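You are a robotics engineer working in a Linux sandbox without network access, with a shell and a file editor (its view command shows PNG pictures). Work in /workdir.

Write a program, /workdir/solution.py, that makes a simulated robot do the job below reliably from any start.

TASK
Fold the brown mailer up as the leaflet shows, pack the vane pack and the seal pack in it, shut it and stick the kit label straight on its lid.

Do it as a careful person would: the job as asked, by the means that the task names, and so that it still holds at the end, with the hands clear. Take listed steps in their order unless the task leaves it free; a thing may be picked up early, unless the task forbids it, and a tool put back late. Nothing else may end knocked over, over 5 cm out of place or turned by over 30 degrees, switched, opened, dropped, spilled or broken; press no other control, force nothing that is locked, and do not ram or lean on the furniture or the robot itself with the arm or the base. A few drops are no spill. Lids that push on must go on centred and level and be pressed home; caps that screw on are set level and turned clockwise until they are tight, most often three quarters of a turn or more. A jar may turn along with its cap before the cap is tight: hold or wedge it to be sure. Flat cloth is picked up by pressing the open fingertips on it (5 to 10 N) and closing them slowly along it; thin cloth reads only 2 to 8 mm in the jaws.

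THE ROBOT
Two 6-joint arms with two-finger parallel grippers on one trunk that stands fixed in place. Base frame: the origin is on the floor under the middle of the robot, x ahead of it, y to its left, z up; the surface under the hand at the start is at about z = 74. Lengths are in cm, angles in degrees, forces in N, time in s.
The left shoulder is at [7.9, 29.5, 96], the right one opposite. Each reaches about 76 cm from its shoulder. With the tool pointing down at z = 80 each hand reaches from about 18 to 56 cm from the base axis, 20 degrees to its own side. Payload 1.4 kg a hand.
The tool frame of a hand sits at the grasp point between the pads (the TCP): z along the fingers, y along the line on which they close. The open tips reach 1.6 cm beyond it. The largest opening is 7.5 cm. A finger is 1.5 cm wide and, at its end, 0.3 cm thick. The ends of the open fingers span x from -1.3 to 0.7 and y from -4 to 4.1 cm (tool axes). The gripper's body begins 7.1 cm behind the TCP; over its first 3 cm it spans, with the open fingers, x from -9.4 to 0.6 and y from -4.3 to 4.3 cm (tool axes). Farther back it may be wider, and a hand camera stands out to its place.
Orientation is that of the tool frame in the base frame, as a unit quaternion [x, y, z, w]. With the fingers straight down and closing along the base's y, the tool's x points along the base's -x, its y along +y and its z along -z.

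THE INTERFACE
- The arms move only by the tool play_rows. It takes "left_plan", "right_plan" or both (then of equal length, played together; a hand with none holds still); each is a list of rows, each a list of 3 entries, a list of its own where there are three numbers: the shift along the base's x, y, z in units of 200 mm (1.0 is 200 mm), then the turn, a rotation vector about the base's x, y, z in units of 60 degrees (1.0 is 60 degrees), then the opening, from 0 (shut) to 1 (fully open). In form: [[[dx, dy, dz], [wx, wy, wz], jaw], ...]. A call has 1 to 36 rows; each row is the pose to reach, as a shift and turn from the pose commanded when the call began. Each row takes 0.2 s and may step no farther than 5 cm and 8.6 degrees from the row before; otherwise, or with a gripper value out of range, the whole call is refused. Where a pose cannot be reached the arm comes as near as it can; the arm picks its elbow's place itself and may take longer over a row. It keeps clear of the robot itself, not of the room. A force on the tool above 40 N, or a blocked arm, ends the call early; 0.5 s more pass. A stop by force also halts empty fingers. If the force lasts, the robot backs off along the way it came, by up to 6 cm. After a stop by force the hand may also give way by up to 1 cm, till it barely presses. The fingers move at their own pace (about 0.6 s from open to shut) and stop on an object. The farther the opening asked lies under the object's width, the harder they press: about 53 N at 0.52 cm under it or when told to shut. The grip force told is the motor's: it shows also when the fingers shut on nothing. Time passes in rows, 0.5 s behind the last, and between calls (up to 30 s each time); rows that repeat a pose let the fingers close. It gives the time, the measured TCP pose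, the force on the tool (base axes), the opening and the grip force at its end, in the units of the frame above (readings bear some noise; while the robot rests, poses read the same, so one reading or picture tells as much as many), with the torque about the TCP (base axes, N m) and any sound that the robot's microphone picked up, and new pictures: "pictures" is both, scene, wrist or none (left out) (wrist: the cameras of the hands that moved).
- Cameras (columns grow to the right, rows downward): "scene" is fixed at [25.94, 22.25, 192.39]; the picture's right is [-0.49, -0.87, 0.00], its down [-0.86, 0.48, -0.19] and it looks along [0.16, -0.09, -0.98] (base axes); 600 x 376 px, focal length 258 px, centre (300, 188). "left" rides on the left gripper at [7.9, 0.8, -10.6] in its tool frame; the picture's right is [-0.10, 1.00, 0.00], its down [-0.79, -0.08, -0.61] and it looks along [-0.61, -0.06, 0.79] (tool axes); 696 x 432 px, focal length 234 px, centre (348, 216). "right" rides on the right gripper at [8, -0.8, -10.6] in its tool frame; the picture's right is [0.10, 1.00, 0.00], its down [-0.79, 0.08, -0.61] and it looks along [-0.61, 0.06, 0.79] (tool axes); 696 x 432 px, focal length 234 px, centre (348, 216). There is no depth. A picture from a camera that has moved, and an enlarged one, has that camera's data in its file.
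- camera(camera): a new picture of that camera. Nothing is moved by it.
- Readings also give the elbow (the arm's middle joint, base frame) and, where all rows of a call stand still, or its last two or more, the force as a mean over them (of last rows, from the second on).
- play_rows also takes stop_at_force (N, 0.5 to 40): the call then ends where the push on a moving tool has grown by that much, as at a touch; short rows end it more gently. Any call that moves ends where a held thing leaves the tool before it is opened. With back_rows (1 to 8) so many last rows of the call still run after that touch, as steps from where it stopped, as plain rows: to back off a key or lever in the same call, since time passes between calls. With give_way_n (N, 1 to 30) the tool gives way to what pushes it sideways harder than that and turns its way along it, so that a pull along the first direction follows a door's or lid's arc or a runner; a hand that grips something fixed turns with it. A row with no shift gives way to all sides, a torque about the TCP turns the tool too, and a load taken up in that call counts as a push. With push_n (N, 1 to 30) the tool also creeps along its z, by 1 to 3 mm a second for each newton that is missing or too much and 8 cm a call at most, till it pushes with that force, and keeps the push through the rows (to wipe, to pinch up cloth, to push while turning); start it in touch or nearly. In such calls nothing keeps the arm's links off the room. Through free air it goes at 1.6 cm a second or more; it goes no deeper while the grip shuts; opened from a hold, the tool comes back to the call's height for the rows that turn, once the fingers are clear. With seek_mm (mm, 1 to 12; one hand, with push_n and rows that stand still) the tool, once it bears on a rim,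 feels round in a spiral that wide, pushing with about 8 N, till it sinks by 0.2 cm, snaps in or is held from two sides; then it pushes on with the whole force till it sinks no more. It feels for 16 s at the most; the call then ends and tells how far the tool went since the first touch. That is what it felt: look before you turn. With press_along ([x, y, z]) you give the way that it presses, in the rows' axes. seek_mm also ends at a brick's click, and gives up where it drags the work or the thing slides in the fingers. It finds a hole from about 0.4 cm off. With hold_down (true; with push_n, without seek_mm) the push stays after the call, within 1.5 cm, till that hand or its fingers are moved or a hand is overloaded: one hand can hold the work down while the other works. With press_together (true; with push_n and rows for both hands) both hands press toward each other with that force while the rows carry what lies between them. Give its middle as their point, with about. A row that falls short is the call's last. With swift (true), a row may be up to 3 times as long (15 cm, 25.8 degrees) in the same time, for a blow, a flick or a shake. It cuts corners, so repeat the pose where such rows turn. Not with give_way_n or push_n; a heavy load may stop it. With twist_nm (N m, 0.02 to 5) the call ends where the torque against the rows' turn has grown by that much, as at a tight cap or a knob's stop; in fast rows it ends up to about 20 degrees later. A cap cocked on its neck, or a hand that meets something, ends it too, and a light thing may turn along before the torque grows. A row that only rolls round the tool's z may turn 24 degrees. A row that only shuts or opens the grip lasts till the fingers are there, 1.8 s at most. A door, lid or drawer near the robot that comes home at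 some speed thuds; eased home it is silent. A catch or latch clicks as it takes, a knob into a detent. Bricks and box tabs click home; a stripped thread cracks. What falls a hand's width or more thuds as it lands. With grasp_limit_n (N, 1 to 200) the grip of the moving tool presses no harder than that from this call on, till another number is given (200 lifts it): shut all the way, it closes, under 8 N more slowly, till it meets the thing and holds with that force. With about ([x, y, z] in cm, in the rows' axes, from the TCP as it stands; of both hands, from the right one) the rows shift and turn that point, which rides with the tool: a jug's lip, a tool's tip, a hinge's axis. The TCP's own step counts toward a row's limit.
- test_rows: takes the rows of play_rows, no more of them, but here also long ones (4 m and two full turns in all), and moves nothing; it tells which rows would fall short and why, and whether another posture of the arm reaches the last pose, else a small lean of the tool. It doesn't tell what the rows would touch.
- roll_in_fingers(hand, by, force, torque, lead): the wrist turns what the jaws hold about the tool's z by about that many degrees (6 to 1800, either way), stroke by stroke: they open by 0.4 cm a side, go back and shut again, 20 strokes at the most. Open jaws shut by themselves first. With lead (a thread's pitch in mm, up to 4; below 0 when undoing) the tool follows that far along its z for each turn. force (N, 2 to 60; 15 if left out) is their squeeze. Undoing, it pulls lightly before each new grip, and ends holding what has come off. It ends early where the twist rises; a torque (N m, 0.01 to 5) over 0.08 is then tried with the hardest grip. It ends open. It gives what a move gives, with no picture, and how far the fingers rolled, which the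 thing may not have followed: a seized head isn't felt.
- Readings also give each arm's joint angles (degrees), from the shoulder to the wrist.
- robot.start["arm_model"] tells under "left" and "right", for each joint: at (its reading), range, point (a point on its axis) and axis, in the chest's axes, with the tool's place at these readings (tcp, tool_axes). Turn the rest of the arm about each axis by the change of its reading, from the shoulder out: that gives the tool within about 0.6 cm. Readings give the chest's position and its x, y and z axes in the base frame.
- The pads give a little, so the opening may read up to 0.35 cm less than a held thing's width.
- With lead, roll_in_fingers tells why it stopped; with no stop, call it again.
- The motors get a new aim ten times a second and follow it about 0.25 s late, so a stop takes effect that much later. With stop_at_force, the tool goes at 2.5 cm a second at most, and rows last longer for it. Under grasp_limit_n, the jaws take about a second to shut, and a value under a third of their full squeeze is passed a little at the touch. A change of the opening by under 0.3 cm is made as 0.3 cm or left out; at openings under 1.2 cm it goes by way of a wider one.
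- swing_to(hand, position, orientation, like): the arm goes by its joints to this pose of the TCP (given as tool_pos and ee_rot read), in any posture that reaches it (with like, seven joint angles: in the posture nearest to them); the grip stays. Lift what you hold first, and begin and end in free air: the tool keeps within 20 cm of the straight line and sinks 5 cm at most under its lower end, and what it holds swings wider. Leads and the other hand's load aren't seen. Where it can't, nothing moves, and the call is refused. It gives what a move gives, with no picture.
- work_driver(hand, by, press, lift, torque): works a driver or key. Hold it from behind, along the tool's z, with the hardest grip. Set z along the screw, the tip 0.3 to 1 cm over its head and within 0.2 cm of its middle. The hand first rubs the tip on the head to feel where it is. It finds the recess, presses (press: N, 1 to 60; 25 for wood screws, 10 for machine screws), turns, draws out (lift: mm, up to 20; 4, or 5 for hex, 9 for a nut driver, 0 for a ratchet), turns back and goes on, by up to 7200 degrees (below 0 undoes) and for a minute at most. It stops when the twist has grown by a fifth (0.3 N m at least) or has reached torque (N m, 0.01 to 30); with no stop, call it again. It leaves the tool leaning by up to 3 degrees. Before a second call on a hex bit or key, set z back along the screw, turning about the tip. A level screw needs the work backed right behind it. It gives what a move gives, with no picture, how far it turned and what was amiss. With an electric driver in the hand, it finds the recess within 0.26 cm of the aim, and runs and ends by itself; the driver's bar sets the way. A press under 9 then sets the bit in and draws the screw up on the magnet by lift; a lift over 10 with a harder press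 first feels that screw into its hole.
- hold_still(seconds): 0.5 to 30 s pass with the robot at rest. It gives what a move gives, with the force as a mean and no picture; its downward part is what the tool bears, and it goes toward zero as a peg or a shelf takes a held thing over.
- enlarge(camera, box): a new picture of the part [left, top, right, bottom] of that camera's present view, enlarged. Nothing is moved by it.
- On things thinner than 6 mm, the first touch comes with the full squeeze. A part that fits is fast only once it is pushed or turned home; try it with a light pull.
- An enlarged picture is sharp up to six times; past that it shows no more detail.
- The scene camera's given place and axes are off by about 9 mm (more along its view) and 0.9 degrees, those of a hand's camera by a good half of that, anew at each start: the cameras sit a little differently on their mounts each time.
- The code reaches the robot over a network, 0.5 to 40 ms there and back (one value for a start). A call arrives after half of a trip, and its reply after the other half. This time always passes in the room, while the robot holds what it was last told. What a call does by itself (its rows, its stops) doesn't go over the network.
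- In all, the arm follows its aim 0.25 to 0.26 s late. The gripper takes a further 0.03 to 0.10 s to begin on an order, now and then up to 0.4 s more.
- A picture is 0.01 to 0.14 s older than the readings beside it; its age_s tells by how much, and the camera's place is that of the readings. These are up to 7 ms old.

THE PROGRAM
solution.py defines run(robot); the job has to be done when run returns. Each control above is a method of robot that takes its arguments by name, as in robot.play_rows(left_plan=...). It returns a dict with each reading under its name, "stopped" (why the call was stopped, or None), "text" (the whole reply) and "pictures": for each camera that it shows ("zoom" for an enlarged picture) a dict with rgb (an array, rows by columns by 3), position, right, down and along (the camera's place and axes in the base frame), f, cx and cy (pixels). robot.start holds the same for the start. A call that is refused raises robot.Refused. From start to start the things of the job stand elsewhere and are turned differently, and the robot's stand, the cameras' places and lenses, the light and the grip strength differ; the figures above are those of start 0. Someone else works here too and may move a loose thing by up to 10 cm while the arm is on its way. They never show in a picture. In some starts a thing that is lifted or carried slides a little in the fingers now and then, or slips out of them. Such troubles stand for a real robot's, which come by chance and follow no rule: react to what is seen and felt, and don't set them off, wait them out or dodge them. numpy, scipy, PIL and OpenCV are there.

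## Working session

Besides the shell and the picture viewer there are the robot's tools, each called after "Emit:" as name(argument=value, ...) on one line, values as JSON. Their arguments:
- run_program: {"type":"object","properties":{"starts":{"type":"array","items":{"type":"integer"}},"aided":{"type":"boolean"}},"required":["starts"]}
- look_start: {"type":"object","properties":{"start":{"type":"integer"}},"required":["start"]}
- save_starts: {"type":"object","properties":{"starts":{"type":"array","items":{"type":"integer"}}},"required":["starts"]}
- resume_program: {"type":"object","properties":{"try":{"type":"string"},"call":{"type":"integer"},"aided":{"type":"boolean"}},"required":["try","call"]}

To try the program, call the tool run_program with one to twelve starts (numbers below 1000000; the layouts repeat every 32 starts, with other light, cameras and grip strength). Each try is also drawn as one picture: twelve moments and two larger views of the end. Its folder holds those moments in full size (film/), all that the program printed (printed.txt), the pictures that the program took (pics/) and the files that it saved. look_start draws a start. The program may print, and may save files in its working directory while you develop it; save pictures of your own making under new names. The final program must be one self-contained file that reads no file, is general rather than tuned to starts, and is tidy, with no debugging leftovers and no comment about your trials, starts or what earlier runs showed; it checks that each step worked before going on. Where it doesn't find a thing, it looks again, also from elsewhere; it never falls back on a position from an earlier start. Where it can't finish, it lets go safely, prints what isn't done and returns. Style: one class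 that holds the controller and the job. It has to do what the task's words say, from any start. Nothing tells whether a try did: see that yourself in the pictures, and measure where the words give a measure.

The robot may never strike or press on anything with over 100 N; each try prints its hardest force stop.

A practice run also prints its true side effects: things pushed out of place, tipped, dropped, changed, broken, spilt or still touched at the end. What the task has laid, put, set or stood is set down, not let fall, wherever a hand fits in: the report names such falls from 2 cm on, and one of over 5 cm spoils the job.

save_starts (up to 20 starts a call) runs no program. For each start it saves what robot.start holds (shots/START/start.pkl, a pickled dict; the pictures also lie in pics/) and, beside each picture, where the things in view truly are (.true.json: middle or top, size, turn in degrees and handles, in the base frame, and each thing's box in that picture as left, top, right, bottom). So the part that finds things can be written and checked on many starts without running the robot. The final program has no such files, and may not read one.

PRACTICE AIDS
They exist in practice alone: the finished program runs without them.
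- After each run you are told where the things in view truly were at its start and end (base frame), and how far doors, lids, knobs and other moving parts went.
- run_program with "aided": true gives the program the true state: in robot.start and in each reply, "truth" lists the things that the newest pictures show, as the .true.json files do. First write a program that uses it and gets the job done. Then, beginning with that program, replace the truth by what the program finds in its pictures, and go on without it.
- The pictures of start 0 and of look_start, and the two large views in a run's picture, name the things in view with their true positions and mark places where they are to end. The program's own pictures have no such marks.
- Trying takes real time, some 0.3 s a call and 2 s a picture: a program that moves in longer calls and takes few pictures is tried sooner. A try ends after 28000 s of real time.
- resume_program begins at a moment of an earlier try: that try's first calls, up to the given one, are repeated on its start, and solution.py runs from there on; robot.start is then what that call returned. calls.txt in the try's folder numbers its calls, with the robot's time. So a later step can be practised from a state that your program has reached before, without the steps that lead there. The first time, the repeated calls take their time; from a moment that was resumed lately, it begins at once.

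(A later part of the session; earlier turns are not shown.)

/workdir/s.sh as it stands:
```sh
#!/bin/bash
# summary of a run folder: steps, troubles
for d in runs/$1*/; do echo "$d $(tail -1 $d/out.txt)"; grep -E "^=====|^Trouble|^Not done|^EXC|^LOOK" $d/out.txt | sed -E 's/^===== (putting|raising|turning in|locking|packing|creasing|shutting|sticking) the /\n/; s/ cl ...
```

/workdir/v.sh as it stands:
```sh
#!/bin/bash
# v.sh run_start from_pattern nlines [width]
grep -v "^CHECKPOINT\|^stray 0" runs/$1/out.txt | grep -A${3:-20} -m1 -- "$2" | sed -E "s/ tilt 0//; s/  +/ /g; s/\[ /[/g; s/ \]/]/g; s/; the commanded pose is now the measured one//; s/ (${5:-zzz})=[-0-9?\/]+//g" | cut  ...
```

Emit:
run_program(starts=[42,47,34,35], aided=true)

```text
start 42: the program ran to its end; ended at 1535 s after 851 calls; force stops 2, the hardest at 40 N; side effects: none; picture: runs/122_start42/film.png
truly, at the start (base frame, cm): brown mailer middle [46.4, -2.4, 74.1], turned 102.0 degrees; vane pack middle [33.3, 27.0, 74.9], turned 134.0 degrees; brown mailer inside top [46.0, -2.5, 74.3], turned 102.0 degrees; seal pack middle [59.0, 37.4, 74.8], turned -146.0 degrees; kit label middle [51.3, -32.4, 81.5], turned -91.0 degrees; brown mailer right back ear middle [34.7, 7.5, 74.1], turned to 0.0 degrees (shut 90.0, open 0.0); brown mailer right lid wing middle [25.7, 4.4, 74.1], turned to 0.0 degrees (shut 90.0, open 0.0); brown mailer right inner wall middle [42.0, 17.3, 74.1], turned to 0.0 degrees (shut 90.0, open 0.0); brown mailer right wall top middle [42.8, 13.9, 74.1], turned to 0.0 degrees (shut 90.0, open 0.0); brown mailer right outer wall middle [43.6, 10.4, 74.1], turned to 0.0 degrees (shut 90.0, open 0.0); label feeder middle [54.6, -32.4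, 77.7], turned -91.0 degrees; brown mailer back wall middle [37.2, -4.5, 74.1], turned to -0.0 degrees (shut 90.0, open 0.0); brown mailer lid middle [28.2, -6.5, 74.1], turned to -0.0 degrees (shut 90.0, open 0.0); brown mailer right front ear middle [52.8, 11.5, 74.1], turned to -0.0 degrees (shut 90.0, open 0.0); brown mailer tuck flap middle [19.5, -8.4, 74.1], turned to -0.0 degrees (shut 90.0, open 0.0); brown mailer left inner wall middle [50.8, -22.2, 74.1], turned to 0.0 degrees (shut 90.0, open 0.0)
truly, at the end (base frame, cm): brown mailer middle [42.9, 9.6, 74.1], turned -49.0 degrees; kit label middle [44.1, 8.1, 80.6], turned -49.0 degrees; brown mailer left wall top middle [36.6, 16.8, 80.6], turned to 94.7 degrees (shut 90.0, open 0.0); brown mailer left outer wall middle [36.4, 17.0, 77.4], turned to 89.6 degrees (shut 90.0, open 0.0); brown mailer left inner wall middle [36.9, 16.5, 77.4], turned to 84.6 degrees (shut 90.0, open 0.0); label feeder middle [54.6, -32.4, 77.7], turned -91.0 degrees; brown mailer left lid wing middle [37.4, 15.9, 78.0], turned to 98.8 degrees (shut 90.0, open 0.0); brown mailer lid middle [42.9, 9.6, 80.4], turned to 91.0 degrees (shut 90.0, open 0.0); brown mailer back wall middle [47.5, 13.5, 77.4], turned to 91.2 degrees (shut 90.0, open 0.0); brown mailer tuck flap middle [38.4, 5.7, 77.3], turned to 88.6 degrees (shut 90.0, open 0.0); brown mailer front wall middle [38.2, 5.5, 77.4], turned to 89.2 degrees (shut 90.0, open 0.0)
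truly, parts that move: brown mailer right back ear turns from 90 (shut) to 0 (open) degrees: 0 at the start, -53.5 to 157.7 on the way, 89.5 at the end; brown mailer right lid wing turns from 90 (shut) to 0 (open) degrees: 0 at the start, -1.6 to 172 on the way, 99 at the end; brown mailer right inner wall turns from 90 (shut) to 0 (open) degrees: 0 at the start, -1 to 109.2 on the way, 85.1 at the end; brown mailer right wall top turns from 90 (shut) to 0 (open) degrees: 0 at the start, 0 to 117.6 on the way, 94.3 at the end; brown mailer right outer wall turns from 90 (shut) to 0 (open) degrees: 0 at the start, 0 to 90.4 on the way, 89.6 at the end; brown mailer back wall turns from 90 (shut) to 0 (open) degrees: -0 at the start, -0 to 153.4 on the way, 91.2 at the end; brown mailer lid turns from 90 (shut) to 0 (open) degrees: -0 at the start, -44 to 91.5 on the way, 91 at the end; brown mailer right front ear turns from 90 (shut) to 0 (open) degrees: -0 at the start, -67.3 to 172 on the way, 89.5 at the end

start 47: the program ran to its end; ended at 1592 s after 892 calls; force stops 0; side effects: none; picture: runs/122_start47/film.png
truly, at the start (base frame, cm): brown mailer middle [37.9, 6.2, 74.1], turned -164.0 degrees; vane pack middle [36.6, 42.5, 74.9], turned 104.0 degrees; brown mailer inside top [38.0, 5.9, 74.3], turned -164.0 degrees; seal pack middle [58.6, 24.3, 74.8], turned 58.0 degrees; kit label middle [44.2, -32.0, 81.5], turned -90.0 degrees; brown mailer right back ear middle [28.7, -6.1, 74.1], turned to 0.0 degrees (shut 90.0, open 0.0); brown mailer right outer wall middle [25.3, 2.6, 74.1], turned to 0.0 degrees (shut 90.0, open 0.0); brown mailer right wall top middle [21.9, 1.6, 74.1], turned to 0.0 degrees (shut 90.0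, open 0.0); brown mailer right inner wall middle [18.5, 0.6, 74.1], turned to 0.0 degrees (shut 90.0, open 0.0); brown mailer right lid wing middle [32.4, -14.8, 74.1], turned to 0.0 degrees (shut 90.0, open 0.0); brown mailer back wall middle [40.5, -2.8, 74.1], turned to -0.0 degrees (shut 90.0, open 0.0); brown mailer front wall middle [35.3, 15.2, 74.1], turned to 0.0 degrees (shut 90.0, open 0.0); brown mailer right front ear middle [23.6, 11.8, 74.1], turned to -0.0 degrees (shut 90.0, open 0.0); brown mailer lid middle [43.1, -11.7, 74.1], turned to -0.0 degrees (shut 90.0, open 0.0); brown mailer left front ear middle [47.1, 18.5, 74.1], turned to -0.0 degrees (shut 90.0, open 0.0); brown mailer tuck flap middle [45.5, -20.2, 74.1], turned to -0.0 degrees (shut 90.0, open 0.0)
truly, at the end (base frame, cm): brown mailer middle [37.7, 14.5, 74.1], turned -92.0 degrees; vane pack middle [28.3, 54.4, 74.9], turned 0.0 degrees; brown mailer inside top [38.1, 14.5, 74.3], turned -92.0 degrees; seal pack middle [39.7, 54.3, 74.8], turned 0.0 degrees; kit label middle [44.2, -32.0, 81.5], turned -90.0 degrees; brown mailer left lid wing middle [44.3, 25.4, 86.7], turned to 0.9 degrees (shut 90.0, open 0.0); brown mailer left wall top middle [38.1, 24.0, 80.6], turned to 92.8 degrees (shut 90.0, open 0.0); brown mailer left outer wall middle [38.1, 24.4, 77.4], turned to 89.6 degrees (shut 90.0, open 0.0); brown mailer left inner wall middle [38.1, 23.7, 77.4], turned to 86.5 degrees (shut 90.0, open 0.0); label feeder middle [47.5, -32.0, 77.7], turned -90.0 degrees; brown mailer tuck flap middle [43.1, 14.3, 95.4], turned to 15.4 degrees (shut 90.0, open 0.0); brown mailer lid middle [43.9, 14.3, 86.6], turned to 0.1 degrees (shut 90.0, open 0.0); brown mailer front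 wall middle [31.6, 14.8, 77.4], turned to 90.1 degrees (shut 90.0, open 0.0); brown mailer back wall middle [43.9, 14.3, 77.4], turned to 90.0 degrees (shut 90.0, open 0.0); brown mailer right wall top middle [37.4, 5.0, 80.6], turned to 94.8 degrees (shut 90.0, open 0.0); brown mailer right inner wall middle [37.4, 5.3, 77.4], turned to 85.5 degrees (shut 90.0, open 0.0)
truly, parts that move: brown mailer right back ear turns from 90 (shut) to 0 (open) degrees: 0 at the start, -27.9 to 155.3 on the way, 89.6 at the end; brown mailer right outer wall turns from 90 (shut) to 0 (open) degrees: 0 at the start, 0 to 90.4 on the way, 89.6 at the end; brown mailer right wall top turns from 90 (shut) to 0 (open) degrees: 0 at the start, -0.1 to 117.1 on the way, 94.8 at the end; brown mailer right inner wall turns from 90 (shut) to 0 (open) degrees: 0 at the start, -1.1 to 109.2 on the way, 85.5 at the end; brown mailer right lid wing turns from 90 (shut) to 0 (open) degrees: 0 at the start, 0 to 0.2 on the way, 0.1 at the end; brown mailer back wall turns from 90 (shut) to 0 (open) degrees: -0 at the start, -0 to 146.8 on the way, 90 at the end; brown mailer front wall turns from 90 (shut) to 0 (open) degrees: 0 at the start, 0 to 150.8 on the way, 90.1 at the end; brown mailer right front ear turns from 90 (shut) to 0 (open) degrees: -0 at the start, -44 to 172 on the way, 89.6 at the end

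start 34: the program ran to its end; ended at 1450 s after 856 calls; force stops 0; side effects: sk label is still touched; picture: runs/122_start34/film.png
truly, at the start (base frame, cm): brown mailer middle [34.1, 1.3, 74.1], turned -71.0 degrees; vane pack middle [30.5, 42.8, 74.9], turned -9.0 degrees; brown mailer inside top [34.4, 1.4, 74.3], turned -71.0 degrees; seal pack middle [33.1, 32.8, 74.8], turned 112.0 degrees; kit label middle [36.0, -33.1, 81.5], turned -69.0 degrees; brown mailer left back ear middle [38.8, 15.9, 74.1], turned to 0.0 degrees (shut 90.0, open 0.0); brown mailer front wall middle [25.2, -1.8, 74.1], turned to 0.0 degrees (shut 90.0, open 0.0); brown mailer left lid wing middle [48.1, 18.0, 74.1], turned to 0.0 degrees (shut 90.0, open 0.0); brown mailer left inner wall middle [27.4, 20.4, 74.1], turned to 0.0 degrees (shut 90.0, open 0.0); brown mailer left wall top middle [28.6, 17.1, 74.1], turned to 0.0 degrees (shut 90.0, open 0.0); brown mailer left outer wall middle [29.7, 13.7, 74.1], turned to 0.0 degrees (shut 90.0, open 0.0); brown mailer right front ear middle [29.3, -13.3, 74.1], turned to -0.0 degrees (shut 90.0, open 0.0); brown mailer left front ear middle [21.3, 9.8, 74.1], turned to -0.0 degrees (shut 90.0, open 0.0); brown mailer right outer wall middle [38.4, -11.1, 74.1], turned to 0.0 degrees (shut 90.0, open 0.0); brown mailer back wall middle [43.0, 4.4, 74.1], turned to -0.0 degrees (shut 90.0, open 0.0); brown mailer right wall top middle [39.5, -14.5, 74.1], turned to 0.0 degrees (shut 90.0, open 0.0)
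truly, at the end (base frame, cm): kit label middle [28.9, -44.1, 89.0], turned -15.0 degrees; label feeder middle [39.1, -31.9, 77.7], turned -69.0 degrees; brown mailer left wall top middle [36.6, 16.3, 80.6], turned to 94.3 degrees (shut 90.0, open 0.0); brown mailer left outer wall middle [36.4, 16.6, 77.4], turned to 89.6 degrees (shut 90.0, open 0.0); brown mailer left inner wall middle [36.9, 16.1, 77.4], turned to 85.1 degrees (shut 90.0, open 0.0); brown mailer left lid wing middle [37.5, 15.5, 78.0], turned to 98.9 degrees (shut 90.0, open 0.0); brown mailer back wall middle [47.5, 13.4, 77.4], turned to 90.8 degrees (shut 90.0, open 0.0); brown mailer lid middle [43.0, 9.3, 80.4], turned to 91.4 degrees (shut 90.0, open 0.0); brown mailer tuck flap middle [38.6, 5.3, 77.3], turned to 88.1 degrees (shut 90.0, open 0.0); brown mailer front wall middle [38.4, 5.1, 77.4], turned to 89.4 degrees (shut 90.0, open 0.0)
truly, parts that move: brown mailer left back ear turns from 90 (shut) to 0 (open) degrees: 0 at the start, -36.7 to 157.4 on the way, 89.6 at the end; brown mailer front wall turns from 90 (shut) to 0 (open) degrees: 0 at the start, 0 to 153.9 on the way, 89.4 at the end; brown mailer left lid wing turns from 90 (shut) to 0 (open) degrees: 0 at the start, 0 to 172 on the way, 98.9 at the end; brown mailer left inner wall turns from 90 (shut) to 0 (open) degrees: 0 at the start, -1.2 to 109.2 on the way, 85.1 at the end; brown mailer left wall top turns from 90 (shut) to 0 (open) degrees: 0 at the start, -0.5 to 119.9 on the way, 94.3 at the end; brown mailer left outer wall turns from 90 (shut) to 0 (open) degrees: 0 at the start, 0 to 90.4 on the way, 89.6 at the end; brown mailer right front ear turns from 90 (shut) to 0 (open) degrees: -0 at the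 start, -55 to 172 on the way, 89.6 at the end; brown mailer left front ear turns from 90 (shut) to 0 (open) degrees: -0 at the start, -55 to 172 on the way, 89.5 at the end

start 35: the program ran to its end; ended at 1159 s after 672 calls; force stops 1, the hardest at 40 N; side effects: none; picture: runs/122_start35/film.png
truly, at the start (base frame, cm): brown mailer middle [41.6, 1.1, 74.1], turned -24.0 degrees; vane pack middle [36.5, 34.0, 74.9], turned -152.0 degrees; brown mailer inside top [41.8, 1.5, 74.3], turned -24.0 degrees; seal pack middle [53.9, 39.1, 74.8], turned -122.0 degrees; kit label middle [29.6, -37.2, 81.5], turned -76.0 degrees; label feeder middle [32.8, -36.4, 77.7], turned -76.0 degrees; brown mailer left lid wing middle [39.1, 22.7, 74.1], turned to 0.0 degrees (shut 90.0, open 0.0); brown mailer left back ear middle [34.2, 14.6, 74.1], turned to 0.0 degrees (shut 90.0, open 0.0); brown mailer left wall top middle [26.4, 7.9, 74.1], turned to 0.0 degrees (shut 90.0, open 0.0); brown mailer left inner wall middle [23.2, 9.3, 74.1], turned to 0.0 degrees (shut 90.0, open 0.0); brown mailer left outer wall middle [29.7, 6.4, 74.1], turned to 0.0 degrees (shut 90.0, open 0.0); brown mailer lid middle [49.2, 18.2, 74.1], turned to -0.0 degrees (shut 90.0, open 0.0); brown mailer back wall middle [45.5, 9.7, 74.1], turned to -0.0 degrees (shut 90.0, open 0.0); brown mailer tuck flap middle [52.8, 26.3, 74.1], turned to -0.0 degrees (shut 90.0, open 0.0); brown mailer left front ear middle [26.7, -2.4, 74.1], turned to -0.0 degrees (shut 90.0, open 0.0); brown mailer right lid wing middle [59.4, 13.7, 74.1], turned to 0.0 degrees (shut 90.0, open 0.0)
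truly, at the end (base frame, cm): brown mailer middle [40.4, -4.0, 74.1], turned -88.0 degrees; vane pack middle [40.2, 54.2, 74.9], turned -180.0 degrees; brown mailer inside top [40.8, -4.0, 74.3], turned -88.0 degrees; seal pack middle [28.7, 54.3, 74.8], turned -180.0 degrees; kit label middle [29.6, -37.2, 81.5], turned -76.0 degrees; label feeder middle [32.8, -36.4, 77.7], turned -76.0 degrees; brown mailer right inner wall middle [41.1, -24.3, 74.2], turned to -0.1 degrees (shut 90.0, open 0.0); brown mailer right front ear middle [33.9, -16.4, 77.3], turned to -15.5 degrees (shut 90.0, open 0.0); brown mailer right wall top middle [41.0, -20.7, 74.2], turned to -0.0 degrees (shut 90.0, open 0.0); brown mailer right lid wing middle [46.9, -15.0, 86.7], turned to 0.1 degrees (shut 90.0, open 0.0); brown mailer right outer wall middle [40.9, -17.1, 74.2], turned to 0.3 degrees (shut 90.0, open 0.0); brown mailer right back ear middle [47.6, -16.0, 77.3], turned to -13.4 degrees (shut 90.0, open 0.0); brown mailer left lid wing middle [46.2, 7.3, 86.7], turned to 0.9 degrees (shut 90.0, open 0.0); brown mailer left wall top middle [40.1, 5.5, 80.6], turned to 94.1 degrees (shut 90.0, open 0.0); brown mailer tuck flap middle [45.8, -3.9, 95.4], turned to 13.5 degrees (shut 90.0, open 0.0); brown mailer left outer wall middle [40.1, 5.8, 77.4], turned to 89.6 degrees (shut 90.0, open 0.0)
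truly, parts that move: brown mailer left lid wing turns from 90 (shut) to 0 (open) degrees: 0 at the start, 0 to 1.2 on the way, 0.9 at the end; brown mailer left back ear turns from 90 (shut) to 0 (open) degrees: 0 at the start, -29 to 148.9 on the way, 89.6 at the end; brown mailer left wall top turns from 90 (shut) to 0 (open) degrees: 0 at the start, -0.6 to 120.6 on the way, 94.1 at the end; brown mailer left inner wall turns from 90 (shut) to 0 (open) degrees: 0 at the start, -1.3 to 110.3 on the way, 86.2 at the end; brown mailer left outer wall turns from 90 (shut) to 0 (open) degrees: 0 at the start, 0 to 90.4 on the way, 89.6 at the end; brown mailer lid turns from 90 (shut) to 0 (open) degrees: -0 at the start, -6.4 to 7 on the way, -0.1 at the end; brown mailer back wall turns from 90 (shut) to 0 (open) degrees: -0 at the start, -0 to 147.3 on the way, 90.3 at the end; brown mailer tuck flap turns from 90 (shut) to 0 (open) degrees: -0 at the start, -0 to 51.4 on the way, 13.5 at the end
```

```bash
cd /workdir; ./s.sh 122
```

```text
runs/122_start34/ real 1869 cpu 179
 vane pack aside @55 L1 | seal pack aside @81 L2 | back wall @115 L3 L4 L5 L6 L7 L8 | front wall @388 L9 L10 | left ears @482 L11 | left side @563 L12 | right ears @685 L13 L14 | right side @799 L15 L16 | vane pack @932 L17 | seal pack @965 L18 | flap @996 L19 | left wing @1044 L20 | right wing @1090 L21 L22 | lid @1167 L23 | label on @1230 L24 L25 !a move has been out of reach. L26 !the label is not to be seen. L27 !the label is not to be seen. L28 !the label is not to be seen. L29 Not done: sticking the label on, and all after it (it has not worked in several tries). 

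runs/122_start35/ real 1630 cpu 119
 seal pack aside @52 L1 | vane pack aside @81 L2 | back wall @108 L3 L4 L5 L6 L7 | front wall @351 L8 L9 | left ears @444 L10 L11 | left side @556 !a move has been stopped. L12 L13 L14 L15 L16 L17 L18 Not done: locking the left side, and all after it (it has not worked in several tries). 

runs/122_start42/ real 1885 cpu 166
 seal pack aside @53 L1 | vane pack aside @81 !a move has been stopped. L2 L3 | back wall @133 L4 L5 L6 L7 L8 L9 | front wall @393 L10 !a move has been stopped. L11 L12 | left ears @552 L13 L14 | left side @666 L15 | right ears @785 L16 L17 | right side @900 L18 L19 | vane pack @1031 L20 | seal pack @1067 L21 | flap @1098 L22 | left wing @1144 L23 L24 | right wing @1219 L25 | lid @1261 L26 L27 | label on @1349 L28 L29 L30 L31 

runs/122_start47/ real 2117 cpu 189
 vane pack aside @54 L1 | seal pack aside @86 L2 | back wall @128 L3 L4 L5 L6 L7 L8 L9 L10 L11 L12 L13 L14 L15 | front wall @580 L16 L17 | left ears @673 L18 L19 | left side @789 L20 | right ears @913 L21 L22 | right side @1033 L23 !a move has been out of reach. L24 L25 L26 !a move has been out of reach. L27 L28 L29 L30 Not done: locking the right side, and all after it (it has not worked in several tries). 
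```

```bash
cd /workdir; ./v.sh 122_start35 "locking the left" 50 190 "flap|rfe|rbe|lw|lfe|lbe" | grep -v "left the tool"
```

```text
===== locking the left side clock 556
here [45.3 -6.02 -78.31] 1.6
571 #317 pinch front front=90 back=87 box [45.4, -5.7] -78.0 r [4.93 -6.4 4.1] want [5. -6.15 4.4] F [0.85 -1.3 1.] w 0.25
576 #320 squared front=90 back=88 box [45.3, -5.6] -78.0 l [-12.56 9.46 3.17] want [-12.5 9.5 3.5] F [1.06 -0.32 -1.5] w 0.0
587 #325 caught front=90 back=88 box [45.4, -5.7] -78.0 l [-23.1 0.09 0.22] want [-23.6 -0. 0.23] F [-1.48 4.19 -2.] w 0.0
591 #327 47 front=90 back=88 box [45.4, -5.7] -79.0 l [-19.5 0.1 6.34] want [-21.3 -0. 6.66] F [1.01 0.92 -0.6] w 0.0
599 #332 caught front=90 back=88 box [45.4, -5.7] -79.0 l [-23.08 -0.02 0.12] want [-23.6 -0. 0.23] F [-7.5 -1.71 1.2] w 0.0
602 #334 47 front=90 back=88 box [45.5, -5.7] -79.0 l [-19.6 -0.01 6.49] want [-21.3 -0. 6.66] F [0. 0.51 -0.5] w 0.0
610 #339 caught front=90 back=88 box [45.5, -5.7] -79.0 l [-23.07 -0.02 0.11] want [-23.6 -0. 0.23] F [-4.97 1.13 2.3] w 0.0
614 #341 47 front=90 back=88 box [45.5, -5.7] -79.0 l [-19.58 0.02 6.33] want [-21.3 -0. 6.66] F [4.43 5.62 -1.3] w 0.0
622 #346 caught front=90 back=88 box [45.5, -5.7] -79.0 l [-23.07 -0.1 0.21] want [-23.6 -0. 0.23] F [-6.62 -1.9 1.3] w 0.0
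625 #348 47 front=90 back=88 box [45.5, -5.7] -79.0 l [-19.53 0.36 6.21] want [-21.3 -0. 6.66] F [5.32 5.95 -1.8] w 0.0
633 #353 caught front=90 back=88 box [45.5, -5.7] -79.0 l [-23.06 -0.17 0.09] want [-23.6 -0. 0.23] F [-11.23 -4.93 0.6] w 0.0
636 #355 47 front=90 back=88 lo=14 lt=14 li=13 box [45.5, -5.7] -79.0 l [-21.36 -0.08 6.17] want [-21.3 -0. 6.66] F [-2.64 1.57 -0.2] w 0.0
644 #359 curled front=90 back=88 lt=43 box [45.5, -5.7] -79.0 l [-23.17 -0.13 1.89] want [-23.17 0. 2.05] F [-0.06 -0.8 3.2] w 0.0
653 #362 over front=90 back=88 lo=6 lt=121 li=8 box [45.5, -5.7] -79.0 l [-13.76 -0.02 3.95] want [-14.45 -0. 3.98] F [-1.63 0.03 1.] w 0.0
657 #365 astride front=90 back=88 lo=2 lt=68 li=1 box [45.5, -5.7] -79.0 l [-17.36 -0.05 3.33] want [-17.47 0. 3.27] F [-2.22 -3.32 3.2] w 3.74
659 #366 pinch left flap front=90 back=87 lo=1 lt=67 li=3 box [45.5, -5.7] -79.0 l [-17.24 -0.17 3.33] want [-17.47 0. 3.27] F [-0.38 -1.35 1.] w 0.22
663 #369 drawn front=90 back=85 lo=59 lt=57 li=-1 box [45.5, -5.7] -79.0 l [-11.49 -0.16 8.75] want [-12.27 -0. 8.36] F [-3.71 -0.66 -0.7] w 0.22
669 #372 stood front=90 back=85 lo=28 lt=66 box [45.5, -5.7] -79.0 l [-21.16 0.01 3.7] want [-21.17 0. 3.75] F [-0.18 -3.84 3.6] w 0.0
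672 #373 raised front=90 back=83 lo=90 lt=66 box [45.5, -5.7] -79.0 l [-9.88 -0.07 4.97] want [-9.95 0. 4.91] F [-9.27 -1.35 4.9] w 0.0
674 #375 open front=90 back=83 lo=43 lt=66 box [45.5, -5.7] -79.0 l [-15.77 0.08 6.71] want [-15.9 -0. 6.7] F [0.98 -0.2 -1.7] w 5.96
683 #378 rolled front=90 back=86 lo=89 lt=94 li=69 box [45.6, -5.7] -79.0 l [-8.28 -0.11 1.77] want [-8.6 0. 1.3] F [-5.96 -2.14 7.8] w 2.56
686 #381 1.2 front=90 back=86 lo=90 lt=70 li=109 box [45.6, -5.7] -79.0 l [-9.06 0.08 1.87] want [-9.3 0. 1.4] F [3.91 4.6 -0.7] w 1.21
690 #384 0.95 front=90 back=86 lo=90 lt=70 li=110 box [45.6, -5.5] -79.0 l [-9.42 -0.06 2.53] want [-9.42 0. 2.7] F [6.34 4. -2.1] w 0.88
 >> heard: click, click
 >> stopped in row 6 (left hand): the force on the tool passed its limit at 40 N (the readings are from after the stop)
Trouble with locking the left side: a move has been stopped.
scan left outer 31.0 110 171.6
LOOK 12 #395 box [45.6 -5.8 -79.1] err [-0.1 -0.3 -0.1] front=89/90 back=89/88 lo=95/90 lt=64/82 li=0/97
here [45.59 -5.84 -79.1] 0.9
place [39. -4. -84.] 2.0
carry front right [2.26 2.26 2.26 2.26 2.26 2.26]
724 #400 pinch front front=90 back=88 lo=90 lt=82 li=97 box [45.6, -5.6] -79.0 r [2.83 -6.42 3.76] want [3. -6.22 3.8] F [0.15 0.28 1.1] w 0.23
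LOOK 13 #409 box [38.9 -4. -84.2] err [-0.1 -0.3 -0.2] front=88/90 back=89/88 lo=91/90 lt=67/83 li=0/97
752 #416 pinch front front=90 back=88 lo=90 lt=83 li=97 box [39.3, -3.7] -84.0 r [5.03 -6.12 4.47] want [5. -6.15 4.4] F [0.69 -0.17 1.] w 0.25
757 #419 squared front=91 back=90 lo=90 lt=83 li=97 box [39.2, -3.7] -84.0 tilt 1 l [-12.51 9.66 3.48] want [-12.5 9.5 3.5] F [1.99 -1.21 -0.4] w 0.0
764 #421 raised front=90 back=90 lo=90 lt=83 li=97 box [39.4, -3.8] -85.0 l [-9.78 0.18 5.46] want [-9.95 0. 4.91] F [-9.42 -1.65 4.8] w 0.0
766 #423 open front=90 back=90 lo=90 lt=83 li=97 box [39.4, -3.8] -85.0 l [-15.87 0.2 6.85] want [-15.9 0. 6.7] F [2. -0.1 0.6] w 5.98
773 #425 rolled front=90 back=90 lo=90 lt=84 li=95 box [39.4, -3.8] -85.0 l [-8.2 -0.28 0.85] want [-8.6 0. 1.3] F [1.42 1.06 0.5] w 2.65
775 #427 1.2 front=90 back=90 lo=90 lt=85 li=94 box [39.4, -3.8] -85.0 l [-9.16 0.1 1.39] want [-9.3 -0. 1.4] F [1.68 0.73 -1.1] w 1.15
777 #429 0.95 front=90 back=90 lo=90 lt=86 li=94 box [39.4, -3.8] -85.0 l [-9.19 0.24 2.62] want [-9.43 0. 2.7] F [1.94 1.31 -1.7] w 0.95
779 #431 dragged front=90 back=90 lo=90 lt=88 li=92 box [39.4, -3.8] -85.0 l [-9.25 -0.26 0.53] want [-9.43 0. 1.2] F [2.16 0.48 7.5] w 0.95
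782 #433 0.8 front=90 back=90 lo=90 lt=88 li=92 box [39.4, -3.8] -85.0 l [-9.21 0.13 2.55] want [-9.5 0. 2.7] F [0.91 2.02 0.3] w 0.88
784 #435 dragged front=90 back=90 lo=90 lt=88 li=92 box [39.4, -3.8] -85.0 l [-9.27 -0.02 2.2] want [-9.5 0. 1.2] F [-1.73 -3.14 18.2] w 0.88
786 #437 1.05 front=90 back=90 lo=90 lt=88 li=92 box [39.4, -3.8] -85.0 l [-9.17 0.17 2.64] want [-9.38 -0. 2.7] F [1.34 0.36 -1.] w 1.06
788 #439 dragged front=90 back=90 lo=90 lt=89 li=92 box [39.4, -3.8] -85.0 l [-9.35 -0.71 0.49] want [-9.38 -0. 1.2] F [-0.7 -0.93 7.7] w 1.06
791 #441 0.9 front=90 back=90 lo=90 lt=89 li=92 box [39.4, -3.8] -85.0 l [-9.21 0.18 2.67] want [-9.45 -0. 2.7] F [1.21 0.98 -1.2] w 1.01
```

```bash
cd /workdir; ./v.sh 122_start47 "locking the right" 60 190 "flap|lo|lt|li|lw|lfe|lbe" | grep -v "left the tool"
```

```text
===== locking the right side clock 1033
here [42.67 9.74 -95.61] -1.2
place [37. 12. -96.] 2.3
carry front right [3.73 3.73 3.73]
1052 #564 pinch front back=90 rfe=86 rbe=86 box [42.1, 9.7] -96.0 tilt 1 r [3.1 -6.31 3.72] want [3. -6.18 3.8] F [0.84 -2.43 0.7] w 0.21
LOOK 23 #574 box [36.7 12. -95.9] err [0.1 0.1 0.1] back=92/90 rfe=90/86 rbe=88/86
1086 #581 pinch front back=90 rfe=86 rbe=86? box [36.8, 11.8] -96.0 l [-4.97 -6.26 4.28] want [-5. -6.15 4.4] F [0.3 -0.97 0.] w 0.24
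1094 #586 caught back=90 rfe=86 rbe=86 box [36.8, 11.9] -96.0 r [23.26 0.34 0.23] want [23.6 0. 0.23] F [2.83 4.72 -2.1] w 0.0
1097 #588 47 back=90? rfe=86 rbe=86 ro=16 rt=15 ri=14 box [36.9, 11.9] -96.0 r [21.23 0.5 6.59] want [21.3 0. 6.66] F [-2.7 4.65 -0.5] w 0.0
1105 #592 curled back=90 rfe=86 rbe=86? ro=3 rt=40 box [36.8, 11.9] -96.0 r [23.32 0.16 2.3] want [23.17 -0. 2.05] F [0.31 -0.07 2.4] w 0.0
1114 #595 over back=90 rfe=86 rbe=86 ro=11 rt=117 ri=8 box [36.8, 11.9] -96.0 r [13.85 0.22 4.42] want [14.45 -0. 3.98] F [2.76 -0.42 1.4] w 0.0
1118 #598 astride back=90? rfe=86 rbe=86 ro=3 rt=66 ri=1 box [36.8, 11.9] -96.0 r [17.44 0.04 3.41] want [17.47 0. 3.27] F [1.72 -0.12 1.3] w 3.71
1120 #599 pinch right flap back=90? rfe=86 rbe=86 ro=3 rt=66 ri=2 box [36.8, 11.9] -96.0 r [17.27 0.04 3.35] want [17.47 0. 3.27] F [-0.18 0.79 1.8] w 0.21
1124 #602 drawn back=90? rfe=88 rbe=88 ro=61 rt=55 ri=-1 box [36.9, 11.9] -96.0 tilt 1 r [11.61 0.2 8.8] want [12.27 -0. 8.36] F [4.97 -0.39 -0.2] w 0.21
1129 #605 stood back=90 rfe=88 rbe=86 ro=29 rt=62 box [36.8, 11.9] -96.0 r [21.15 0.25 3.92] want [21.17 -0. 3.75] F [-1.73 1.13 -0.7] w 0.0
1133 #606 raised back=90 rfe=91 rbe=90 ro=90 rt=62 box [36.9, 12.0] -95.0 r [9.99 0.26 5.37] want [9.95 -0. 4.91] F [8.24 -1.86 4.4] w 0.0
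1135 #608 open back=90 rfe=91 rbe=87 ro=43 rt=62 box [36.9, 12.0] -95.0 r [16.02 0.26 6.76] want [15.9 0. 6.7] F [-1.32 2.07 1.6] w 5.92
1144 #611 rolled back=90 rfe=91 rbe=90 ro=90 rt=94 ri=67 box [36.9, 12.0] -95.0 r [8.34 0.05 2.08] want [8.6 -0. 1.3] F [5.87 -3.31 9.7] w 2.55
1147 #614 1.2 back=90 rfe=90 rbe=90 ro=90 rt=70 ri=109 box [37.0, 12.0] -95.0 r [9.18 0.22 2.02] want [9.3 -0. 1.4] F [0.1 0.01 1.5] w 1.15
 >> heard: click, click
1149 #616 0.95 back=90 rfe=90 rbe=90 ro=90 rt=81 ri=99 box [37.0, 12.0] -95.0 r [9.33 0.21 2.42] want [9.42 -0. 2.7] F [-1.45 2.36 0.7] w 0.98
1151 #618 dragged back=90 rfe=90 rbe=90 ro=90 rt=86 ri=95 box [37.0, 12.0] -95.0 r [9.33 -0.42 0.54] want [9.42 -0. 1.2] F [-1.5 0.85 8.5] w 0.94
 >> right hand out of reach, approached as far as the arm can: row 7 (row 7: the arm would meet the robot's body; short by 0.6 cm and 1.0 degrees)
Trouble with locking the right side: a move has been out of reach.
scan right outer 30.0 90 148.0
LOOK 24 #631 box [37.1 12.1 -95.] err [0.1 0.1 -0.] back=91/90 rfe=89/90 rbe=87/90 ro=94/90 rt=59/94 ri=0/86
here [37.07 12.14 -95.03] 1.3
1188 #638 pinch front back=90 rfe=90 rbe=90? ro=90 rt=94 ri=86 box [37.3, 12.0] -95.0 l [-4.91 -6.13 4.41] want [-5. -6.15 4.4] F [-0.71 -1.07 0.3] w 0.24
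1194 #640 raised back=90 rfe=90 rbe=90 ro=90 rt=94 ri=86 box [37.5, 12.3] -94.0 r [9.8 0.63 5.75] want [9.95 -0. 4.91] F [5.75 1.91 1.8] w 0.0
1196 #642 open back=90 rfe=90 rbe=90 ro=90 rt=94 ri=86 box [37.5, 12.3] -94.0 r [15.92 0.23 6.93] want [15.9 0. 6.7] F [-1.16 0.6 1.7] w 5.92
1204 #644 rolled back=90 rfe=90 rbe=90 ro=90 rt=94 ri=86 box [37.5, 12.3] -94.0 r [8.26 -0.19 0.87] want [8.6 0. 1.3] F [-1.01 1.22 -0.8] w 2.62
1205 #646 1.2 back=90 rfe=90 rbe=90 ro=90 rt=94 ri=86 box [37.5, 12.3] -94.0 r [9.33 -0.02 1.58] want [9.3 -0. 1.4] F [-2.61 1.18 -0.4] w 1.23
1208 #648 0.95 back=90 rfe=90 rbe=90 ro=90 rt=94 ri=86 box [37.5, 12.3] -94.0 r [9.26 0.18 2.76] want [9.42 0. 2.7] F [-2.16 -0.59 -0.5] w 1.01
1209 #650 dragged back=90 rfe=90 rbe=90 ro=90 rt=94 ri=86 box [37.5, 12.3] -94.0 r [9.35 -0.55 0.55] want [9.42 0. 1.2] F [-2.92 0.14 7.8] w 1.01
1212 #652 0.8 back=90 rfe=90 rbe=90 ro=90 rt=94 ri=86 box [37.5, 12.3] -94.0 r [9.27 0.11 2.6] want [9.5 0. 2.7] F [-1.1 1.11 -0.6] w 0.88
1214 #654 dragged back=90 rfe=90 rbe=90 ro=90 rt=94 ri=86 box [37.5, 12.3] -94.0 r [9.29 -0.05 2.21] want [9.5 0. 1.2] F [2.11 -3.43 15.6] w 0.88
1217 #656 1.05 back=90 rfe=90 rbe=90 ro=90 rt=94 ri=86 box [37.5, 12.3] -94.0 r [9.2 0.2 2.73] want [9.38 -0. 2.7] F [-1.75 0.45 -0.4] w 1.08
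1218 #658 dragged back=90 rfe=90 rbe=90 ro=90 rt=94 ri=86 box [37.5, 12.3] -94.0 r [9.38 -0.6 0.55] want [9.38 -0. 1.2] F [-1. 0.01 8.5] w 1.08
1221 #660 0.9 back=90 rfe=90 rbe=90 ro=90 rt=94 ri=86 box [37.5, 12.3] -94.0 r [9.23 0.15 2.79] want [9.45 0. 2.7] F [-1.69 0.96 1.2] w 0.94
1223 #662 dragged back=90 rfe=90 rbe=90 ro=90 rt=95 ri=86 box [37.5, 12.3] -94.0 r [9.32 -0.13 0.89] want [9.45 0. 1.2] F [4.63 -1.3 7.1] w 0.94
1226 #664 0.65 back=90 rfe=90 rbe=90 ro=90 rt=94 ri=86 box [37.5, 12.3] -94.0 r [9.3 0.12 2.61] want [9.57 -0. 2.7] F [-2.57 0.68 0.6] w 0.88
1228 #666 dragged back=90 rfe=90 rbe=90 ro=90 rt=94 ri=86 box [37.5, 12.3] -94.0 r [9.33 -0.09 2.29] want [9.57 -0. 1.2] F [1.44 -2.68 15.6] w 0.88
1236 #670 pressed back=90? rfe=90 rbe=90 ro=90 rt=94 ri=86 box [37.5, 12.3] -94.0 r [8.46 -0.02 8.16] want [8.25 -0. 8.06] F [-0.22 -0.92 -3.1] w 0.0
scan right outer 51.0 90 56.0
LOOK 25 #679 box [37.5 12.4 -94.1] err [0.1 0.2 -0.1] front=87/90 back=91/90 rfe=89/90 rbe=85/90 ro=95/90 rt=58/94 ri=64/86
here [37.53 12.37 -94.11] 0.8
place [37. 14. -96.] 2.6
carry front left [3.02 3.02 3.02]
1268 #684 pinch front front=90 back=90 rfe=90 rbe=90 ro=90 rt=94 ri=86 box [37.4, 12.2] -94.0 tilt 3 l [-0.23 -6.36 3.79] want [0. -6.37 3.79] F [0.76 -0.85 0.7] w 0.24
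LOOK 26 #693 box [36.6 14. -96.] err [0.1 0.1 0.] front=87/90 back=91/90 rfe=89/90 rbe=86/90 ro=94/90 rt=57/94 ri=64/86
1295 #700 pinch front front=90 back=90 rfe=90 rbe=90? ro=90 rt=94 ri=86 box [36.7, 13.9] -96.0 l [-4.85 -6.32 4.36] want [-5. -6.15 4.4] F [0.25 -1.38 0.3] w 0.24
1300 #702 raised front=90 back=90 rfe=91 rbe=90 ro=90 rt=94 ri=86 box [37.0, 14.2] -94.0 r [9.79 0.73 6.03] want [9.95 -0. 4.91] F [11.11 -2.35 8.] w 0.0
1303 #704 open front=90 back=90 rfe=90 rbe=90 ro=90 rt=94 ri=86 box [37.0, 14.2] -95.0 r [15.91 0.19 6.97] want [15.9 0. 6.7] F [-0.33 1.27 -1.1] w 5.95
1310 #706 rolled front=90 back=90 rfe=90 rbe=90 ro=90 rt=94 ri=86 box [36.9, 14.2] -95.0 r [8.3 -0.23 0.84] want [8.6 0. 1.3] F [-2.8 0.81 0.] w 2.59
1312 #708 1.2 front=90 back=90 rfe=90 rbe=90 ro=90 rt=94 ri=86 box [36.9, 14.2] -95.0 r [9.18 0.15 1.58] want [9.3 -0. 1.4] F [-2.03 0.19 0.1] w 1.19
1314 #710 0.95 front=90 back=90 rfe=90 rbe=90 ro=90 rt=94 ri=86 box [36.9, 14.2] -95.0 r [9.25 0.2 2.78] want [9.43 -0. 2.7] F [-1.2 -0.03 -0.3] w 1.01
1316 #712 dragged front=90 back=90 rfe=90 rbe=90 ro=90 rt=94 ri=86 box [36.9, 14.2] -95.0 r [9.33 -0.45 0.58] want [9.43 -0. 1.2] F [0.89 -1.82 7.6] w 1.01
1319 #714 0.8 front=90 back=90 rfe=90 rbe=90 ro=90 rt=94 ri=86 box [36.9, 14.2] -95.0 r [9.26 0.19 2.63] want [9.5 -0. 2.7] F [-3.53 0.13 1.2] w 0.88
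1320 #716 dragged front=90 back=90 rfe=90 rbe=90 ro=90 rt=94 ri=86 box [36.9, 14.2] -95.0 r [9.26 -0.02 2.28] want [9.5 -0. 1.2] F [2.89 -2.61 14.1] w 0.88
```

```bash
cd /workdir; ./v.sh 122_start34 "sticking the" 40 250 "flap|lo|lt|li|lw|lfe|lbe|ro|rt|ri|rw|rfe|rbe|front|back|lid" | grep -v "left the tool"; cat src/i_label.py; grep -h "out of reach" runs/1[0-2]*/out.txt | grep ">>" | sed -E 's/.*arm can: //' | sort | uniq -c | sort -rn | head -20
```

```text
===== sticking the label on clock 1230
label scene [0.6 9.4 -0.29] 0.1208627085999856
label left [-3.2 0.7 87.71] 0.17803393327928288
label right [-3.2 -3.4 -89.79] 0.1840527648785318
ends 89.175186 172.49551
plan ((30, 90), 15, np.int64(90))
here [36.27 -1.6 -91.71] -9
place [43. 9. -48.] 5.0
lacks [-0.4 -0.86] [-1.68 -1.43]
lacks [-0.31 -0.61] [-1.5 -1.08]
lacks [-0.24 -0.46] [-0.48 0.04]
LOOK 24 #709 box [41.8 9.5 -61.1] err [5.7 11.1 30.9]
lacks [1.1 1.23] [-1.47 0.37]
lacks [1.02 0.95] [-1.31 0.16]
lacks [0.93 0.79] [-1.26 0.06]
LOOK 25 #724 box [43.1 9.2 -47.6] err [7. 10.8 44.4]
label scene [0. 0. 0.] 0.9371097629705912
1299 #732 pinched box [36.1, -1.6] -92.0 r [27.65 -37.75 8.31] want [27.81 -37.79 7.6] F [0.49 -3.02 0.4] w 0.0
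 >> right hand out of reach, approached as far as the arm can: row 3 (row 3: the arm would meet the robot's body; short by 0.5 cm and 0.0 degrees)
Trouble with sticking the label on: a move has been out of reach.
 >> right hand out of reach, approached as far as the arm can: row 7 (row 7: the arm would meet the robot's body; short by 0.7 cm and 0.0 degrees)
LOOK 26 #745 box [43.1 9.3 -47.6] err [7. 10.9 44.4]
label scene [0. -3.9 82.6] 0.09254797159133124
label left [0. -0.4 -4.4] 0.11637301802661426
label right [0.5 -5.1 -2.4] 0.17714465717704492
Trouble with sticking the label on: the label is not to be seen.
LOOK 27 #778 box [43.1 9.3 -47.7] err [0.1 -0. 0.3]
label scene [-5.5 3.8 3.22] 0.10228859924808226
label left [-1.9 -0.4 89.22] 0.11000880771986674
label right [0.6 -5.3 -2.28] 0.17247403459377872
Trouble with sticking the label on: the label is not to be seen.
LOOK 28 #811 box [43.1 9.3 -47.7] err [0.1 -0. 0.3]
label scene [-0.1 -3.9 82.7] 0.10213161283206698
label left [0.1 -0.4 -2.8] 0.12292425291346529
label right [0.6 -5.4 -2.3] 0.17559804838536247
Trouble with sticking the label on: the label is not to be seen.
LOOK 29 #844 box [43.1 9.3 -47.7] err [0.1 -0. 0.3]
label scene [-5.5 3.8 3.21] 0.08683903122134459
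label left [0.2 -0.3 -2.29] 0.12761893262405655
label right [0.6 -5.3 -2.29] 0.17395698727300654
Not done: sticking the label on, and all after it (it has not worked in several tries).

    # ------------------------------------------------------------------ the label

    def label_pose(self, place, grip, shift, slope, jaw=0.0):
        """The right hand's pose on the loose end of a label that lies at (x, y, yaw).

        `grip` tells how far the fingers point aside of the label's length, and their roll. The pinched end is
        shifted, and turned by the rotation vector `slope`, in the label's axes.
        """
        aside, roll = grip
        axes = turn(z=place[2])
        tip = (*place[:2], TABLE) + axes @ np.add((-3.6, -2.4 * np.sign(aside), 0), shift)
        return self.pose(tip, axes @ turn(*slope) @ turn(z=aside) @ turn(y=90) @ turn(z=roll), jaw)

    def label_pick(self, place, grip, tilt, way):
        """The poses in which the jaws take the label from the feeder: beside it, on it, and two that peel it off."""
        slope = (*polar(grip[0] + 90, tilt), 0)
        return [self.label_pose(place, grip, (*shift, LABEL[2] + height), slope, jaw) for shift, height, jaw in
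                ((polar(way, -3.2), 0.1, 0.36), ((0, 0), 0.1, 0.36), ((-1, 0), 3, 0.0), ((-0.5, 0), 8, 0.0))]

    def plan_label_pick(self):
        """The flattest way in which the right hand can take the label: the arguments for label_pick."""
        place, options = self.things['label'], []
        for aside, roll, tilt in product(range(-90, 91, 15), (-90, 90), range(15, 51, 5)):
            if aside * np.sign(roll) > 45:
                continue
            for way in (0, 90 * np.sign(aside)):
                poses = self.label_pick(place, (aside, roll), tilt, way)
                balls = [self.balls('right', pose) for pose in poses[:2]]
                margins = [self.margin('right', pose) for pose in poses]
                room = min((self.room_at(centres) - radii)[2 * len(FINGER_BALLS):].min() for centres, radii in balls)
                ease = min(min(margins[:3]) / 4, margins[3] / 3 + 1, room)
                merit = 12 * min(ease, 1.5) + min(ease, 4) - tilt - 0.08 * abs(aside)
                options.append((merit, (aside, roll), tilt, way))
        return max(options)[1:]

    def pick_label(self, plan):
        """Pinch the label's loose end and peel it off the feeder."""
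        place = self.things['label']
        beside, on, *peeled = self.label_pick(place, *plan)
        self.travel(right=beside)
        self.trim('right')
        self.check(self.label_shift(place, LABEL[2], 1.5) is not None, 'the label is not where it was')
        self.move(step=1, right=on)
        self.move(dwell=4, right=on._replace(jaw=0.0))
        self.put_back = partial(self.return_label, beside, on, peeled)
        self.note('pinched', 'right')
        self.move(step=0.8, right=peeled)

    def return_label(self, beside, on, peeled):
        """Lay the held label back on the feeder."""
        self.travel(7.0, right=peeled[1])
        self.move(step=0.8, right=[peeled[0], on._replace(jaw=0.0)] + [on] * 4 + [beside])

    def label_goal(self):
        """The label's place (x, y, yaw) on the lid."""
        origin, axes = self.box_frame()
        return np.r_[(origin + axes @ (2, 0.15, 0))[:2], self.model['box'][2] + 90]

    def label_shift(self, place, height, within, slope=0.0):
        """How far (x, y, yaw) the label is from a place; None if it doesn't show within so many cm of it.

        `height` is that of its far edge, from which it slopes up.
        """
        def plane(x, y):
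            along = (x - place[0]) * polar(place[2])[0] + (y - place[1]) * polar(place[2])[1]
            return height + (LABEL[0] / 2 - along) * np.tan(np.radians(slope))

        if self.rehearsal is not None:
            return np.zeros(3)
        size = (polar(slope, LABEL[0])[0], LABEL[1], plane)
        for camera in ('scene', *HANDS):
            picture = self.picture(camera, (*place[:2], TABLE + height) if camera == 'scene' else None, 26)
            found, score = self.find_rectangle(picture, place, 2 * within, size, self.whiteness)
            shift = found + (*polar(place[2], (LABEL[0] - size[0]) / -2), 0) - place
            shift[2] = wrap(shift[2], 180)
            print('label', camera, shift, score)  # debug
            if score > 0.33 and np.linalg.norm(shift[:2]) < within and abs(shift[2]) < 10 * within:
                return shift
        return None

    def laid(self, place, grip, slope, lift=0.0, jaw=0.0):
        """The pose that holds the label's end up, so that it slopes down to the lid with its far edge in place."""
        ahead, height = (8.6, LID_TOP + lift) - polar(-slope, 8.55)
        return self.label_pose(place, grip, (ahead, 0, height), (0, 22, 0), jaw)

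    def follow_box(self):
        """Find the shut mailer again from above, with the hands where they are; return the label's place on it."""
        if self.rehearsal is None:
            self.locate(self.picture('scene', self.box_frame()[0], 44))
        return self.label_goal()

    def lay_label(self, grip):
        """Lay the held label on the lid, far edge first, and anew while it lies askew; return the place aimed at."""
        place = self.label_goal()
        self.travel(7.0, right=self.laid(place, grip, 33, 2))
        self.trim('right')
        self.note('hover', 'right')
        shift = self.label_shift(place, LID_TOP + 2, 4, 33)
        if shift is None and self.label_shift(self.things['label'], LABEL[2], 1.5) is not None:
            self.put_back = None
            raise RuntimeError('the label has stayed on the feeder')
        error = 0 if shift is None else shift * (np.abs(shift) > (1.5, 1.5, 12))
        for tries_left in range(3, -1, -1):
            place = self.follow_box() - error
            self.move(step=0.8, right=self.laid(place, grip, 33, 2))
            self.move(step=0.5, right=[self.laid(place, grip, slope) for slope in (33, 26, 20, 14, 9)])
            self.note('laid', 'right')
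            goal = self.follow_box()
            shift = self.label_shift(goal, LID_TOP, 3, 7)
            if not tries_left or shift is None or (np.abs(shift) < (0.6, 0.6, 2.5)).all():
                break
            error = goal + shift - place
            self.dab(-5.5, 0, 10)
            self.move(step=0.6, right=[self.laid(place, grip, *rise) for rise in ((20, 0), (33, 0), (40, 1), (33, 3))])
            self.note('peeled', 'right', 'left')
            self.move(step=0.6, left=[self.dab_pose(-5.5, 0, lift) for lift in (0, 3)])
            self.park('left')
        return place

    def stick_label(self, grip):
        """Lay the held label on the lid, and hold it down while the fingers leave it."""
        loose = self.laid(self.lay_label(grip), grip, 9, 0.6, 0.2)
        self.dab(2, 3, 8)
        self.put_back = None
        self.note('held', 'right', 'left')
        self.move(dwell=3, right=loose)
        self.move(step=0.5, right=self.shifted(loose, -4 * loose.axes[:, 2]))
        self.move(right=self.shifted(self.goal['right'], 5 * UP))
        self.move(step=1, left=self.dab_pose(2, 3, 2))

    def dab_pose(self, x, y, lift=0.0, force=0.0):
        """The left fingertip on or over a point of the shut lid."""
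        origin, axes = self.box_frame()
        return self.pose(origin + axes @ (x, y, LID_TOP + lift), tool_axes(0, (-5, 25)), force=-force * UP)

    def dab(self, x, y, force):
        """Bring the left fingertip down on a point of the shut lid."""
        self.travel(left=self.dab_pose(x, y, 3))
        self.move(step=0.6, left=[self.dab_pose(x, y), self.dab_pose(x, y, force=force)])

    def press_label(self):
        """Press the label on all over, from its far edge to the near one."""
        self.travel(left=self.dab_pose(2, 4.2, 2))
        for y in np.linspace(4.4, -4.1, 7):
            self.move(step=0.8, left=[self.dab_pose(x, y, *press) for x in (2, -0.6, 4.6)
                                      for press in ((1.2, 0), (0, 0), (0, 8), (0, 8), (0, 0), (1.2, 0))])
        self.withdraw('left', 5)
        self.look()
        self.check(self.is_labelled(1.0), 'it does not lie straight')

    def label_lid(self):
        """Turn the mailer to suit the grip that the feeder allows, and bring the label over."""
        self.find('label')
        plan = self.plan_label_pick()
        print('plan', plan)  # debug
        self.arrange(partial(self.stick_label, plan[0]), (43, 9, -18 - plan[0][0]))
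        self.pick_label(plan)
        self.stick_label(plan[0])
        self.park('right')

    def is_labelled(self, within=2.5):
        return self.label_shift(self.label_goal(), LID_TOP, within) is not None
      1 row 7 (row 7: the arm would meet the robot's body; short by 1.3 cm and 2.0 degrees)
      1 row 7 (row 7: the arm would meet the robot's body; short by 0.7 cm and 0.0 degrees)
      1 row 7 (row 7: the arm would meet the robot's body; short by 0.6 cm and 1.0 degrees)
      1 row 3 (row 3: the arm would meet the robot's body; short by 0.5 cm and 0.0 degrees)
```

```bash
cd /workdir; grep -h -A1 "heard: click" runs/122*/out.txt | grep -v "^--" | sed -E 's/ (flap|lw|lfe|lbe|rw|rfe|rbe|front|back|lid)=[-0-9?]+//g; s/  +/ /g' | cut -c1-150; echo; grep -B3 -A3 "40 N" runs/122_start42/out.txt | sed -E 's/ (flap|lw|lfe|lbe|rw|rfe|rbe)=[-0-9?]+//g; s/  +/ /g' | cut -c1-220
```

```text
 >> heard: click, click
 >> stopped in row 6 (left hand): the held thing left the tool; the commanded pose is now the measured one
 >> heard: click, click
 >> stopped in row 9 (right hand): the held thing left the tool; the commanded pose is now the measured one
 >> heard: click, click
 >> stopped in row 6 (left hand): the force on the tool passed its limit at 40 N (the readings are from after the stop); the commanded pose is now the
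 >> heard: click, click
 >> stopped in row 7 (left hand): the held thing left the tool; the commanded pose is now the measured one
 >> heard: click, click
 >> stopped in row 9 (right hand): the held thing left the tool; the commanded pose is now the measured one
 >> heard: click, click
887 #485 0.95 lo=90 lt=81 li=98 box [37.1, -2.2] -97.0 tilt 0 l [-9.38 -0.05 2.53] want [-9.42 -0. 2.7 ] F [0.51 0.96 0.3 ] w 1.01
 >> heard: click, click
1149 #616 0.95 ro=90 rt=81 ri=99 box [37.0, 12.0] -95.0 tilt 0 r [9.33 0.21 2.42] want [ 9.42 -0. 2.7 ] F [-1.45 2.36 0.7 ] w 0.98

CHECKPOINT look1 call 64 clock 80.3
CHECKPOINT seal_aside call 65 clock 81.3
===== putting the vane pack aside clock 81
 >> stopped in row 5 (left hand): the force on the tool passed its limit at 40 N (the readings are from after the stop); the commanded pose is now the measured one
Trouble with putting the vane pack aside: a move has been stopped.
LOOK 2 #81 box [ 46.5 -2.9 102.3] err [ 0.1 -0.5 0.3]
CHECKPOINT look2 call 82 clock 102.9
--
 >> the right forearm leant on something, up to 17 N
 >> the right forearm leant on something, up to 18 N
437 #260 front 140 front=75 back=91 lid=1 box [44.8, 0.8] -100.0 tilt 0 l [ 0.48 -4.73 0.47] want [ 3.8 -2.66 3.31] F [ -6.51 -13.3 17.4 ] w 0.0 r [4.87 2.1 0.48] want [4.5 1.7 0.6] F [-0.2 0.9 15.7] w 0.0
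 >> stopped in row 3 (left hand): the force on the tool passed its limit at 40 N (the readings are from after the stop); the commanded pose is now the measured one
Trouble with raising the front wall: a move has been stopped.
LOOK 11 #280 box [ 48.9 -0.3 -101.2] err [ 0.2 -0.5 -0.2] front=39/39 back=87/85/11/-29/-29
CHECKPOINT look11 call 281 clock 486.0
```

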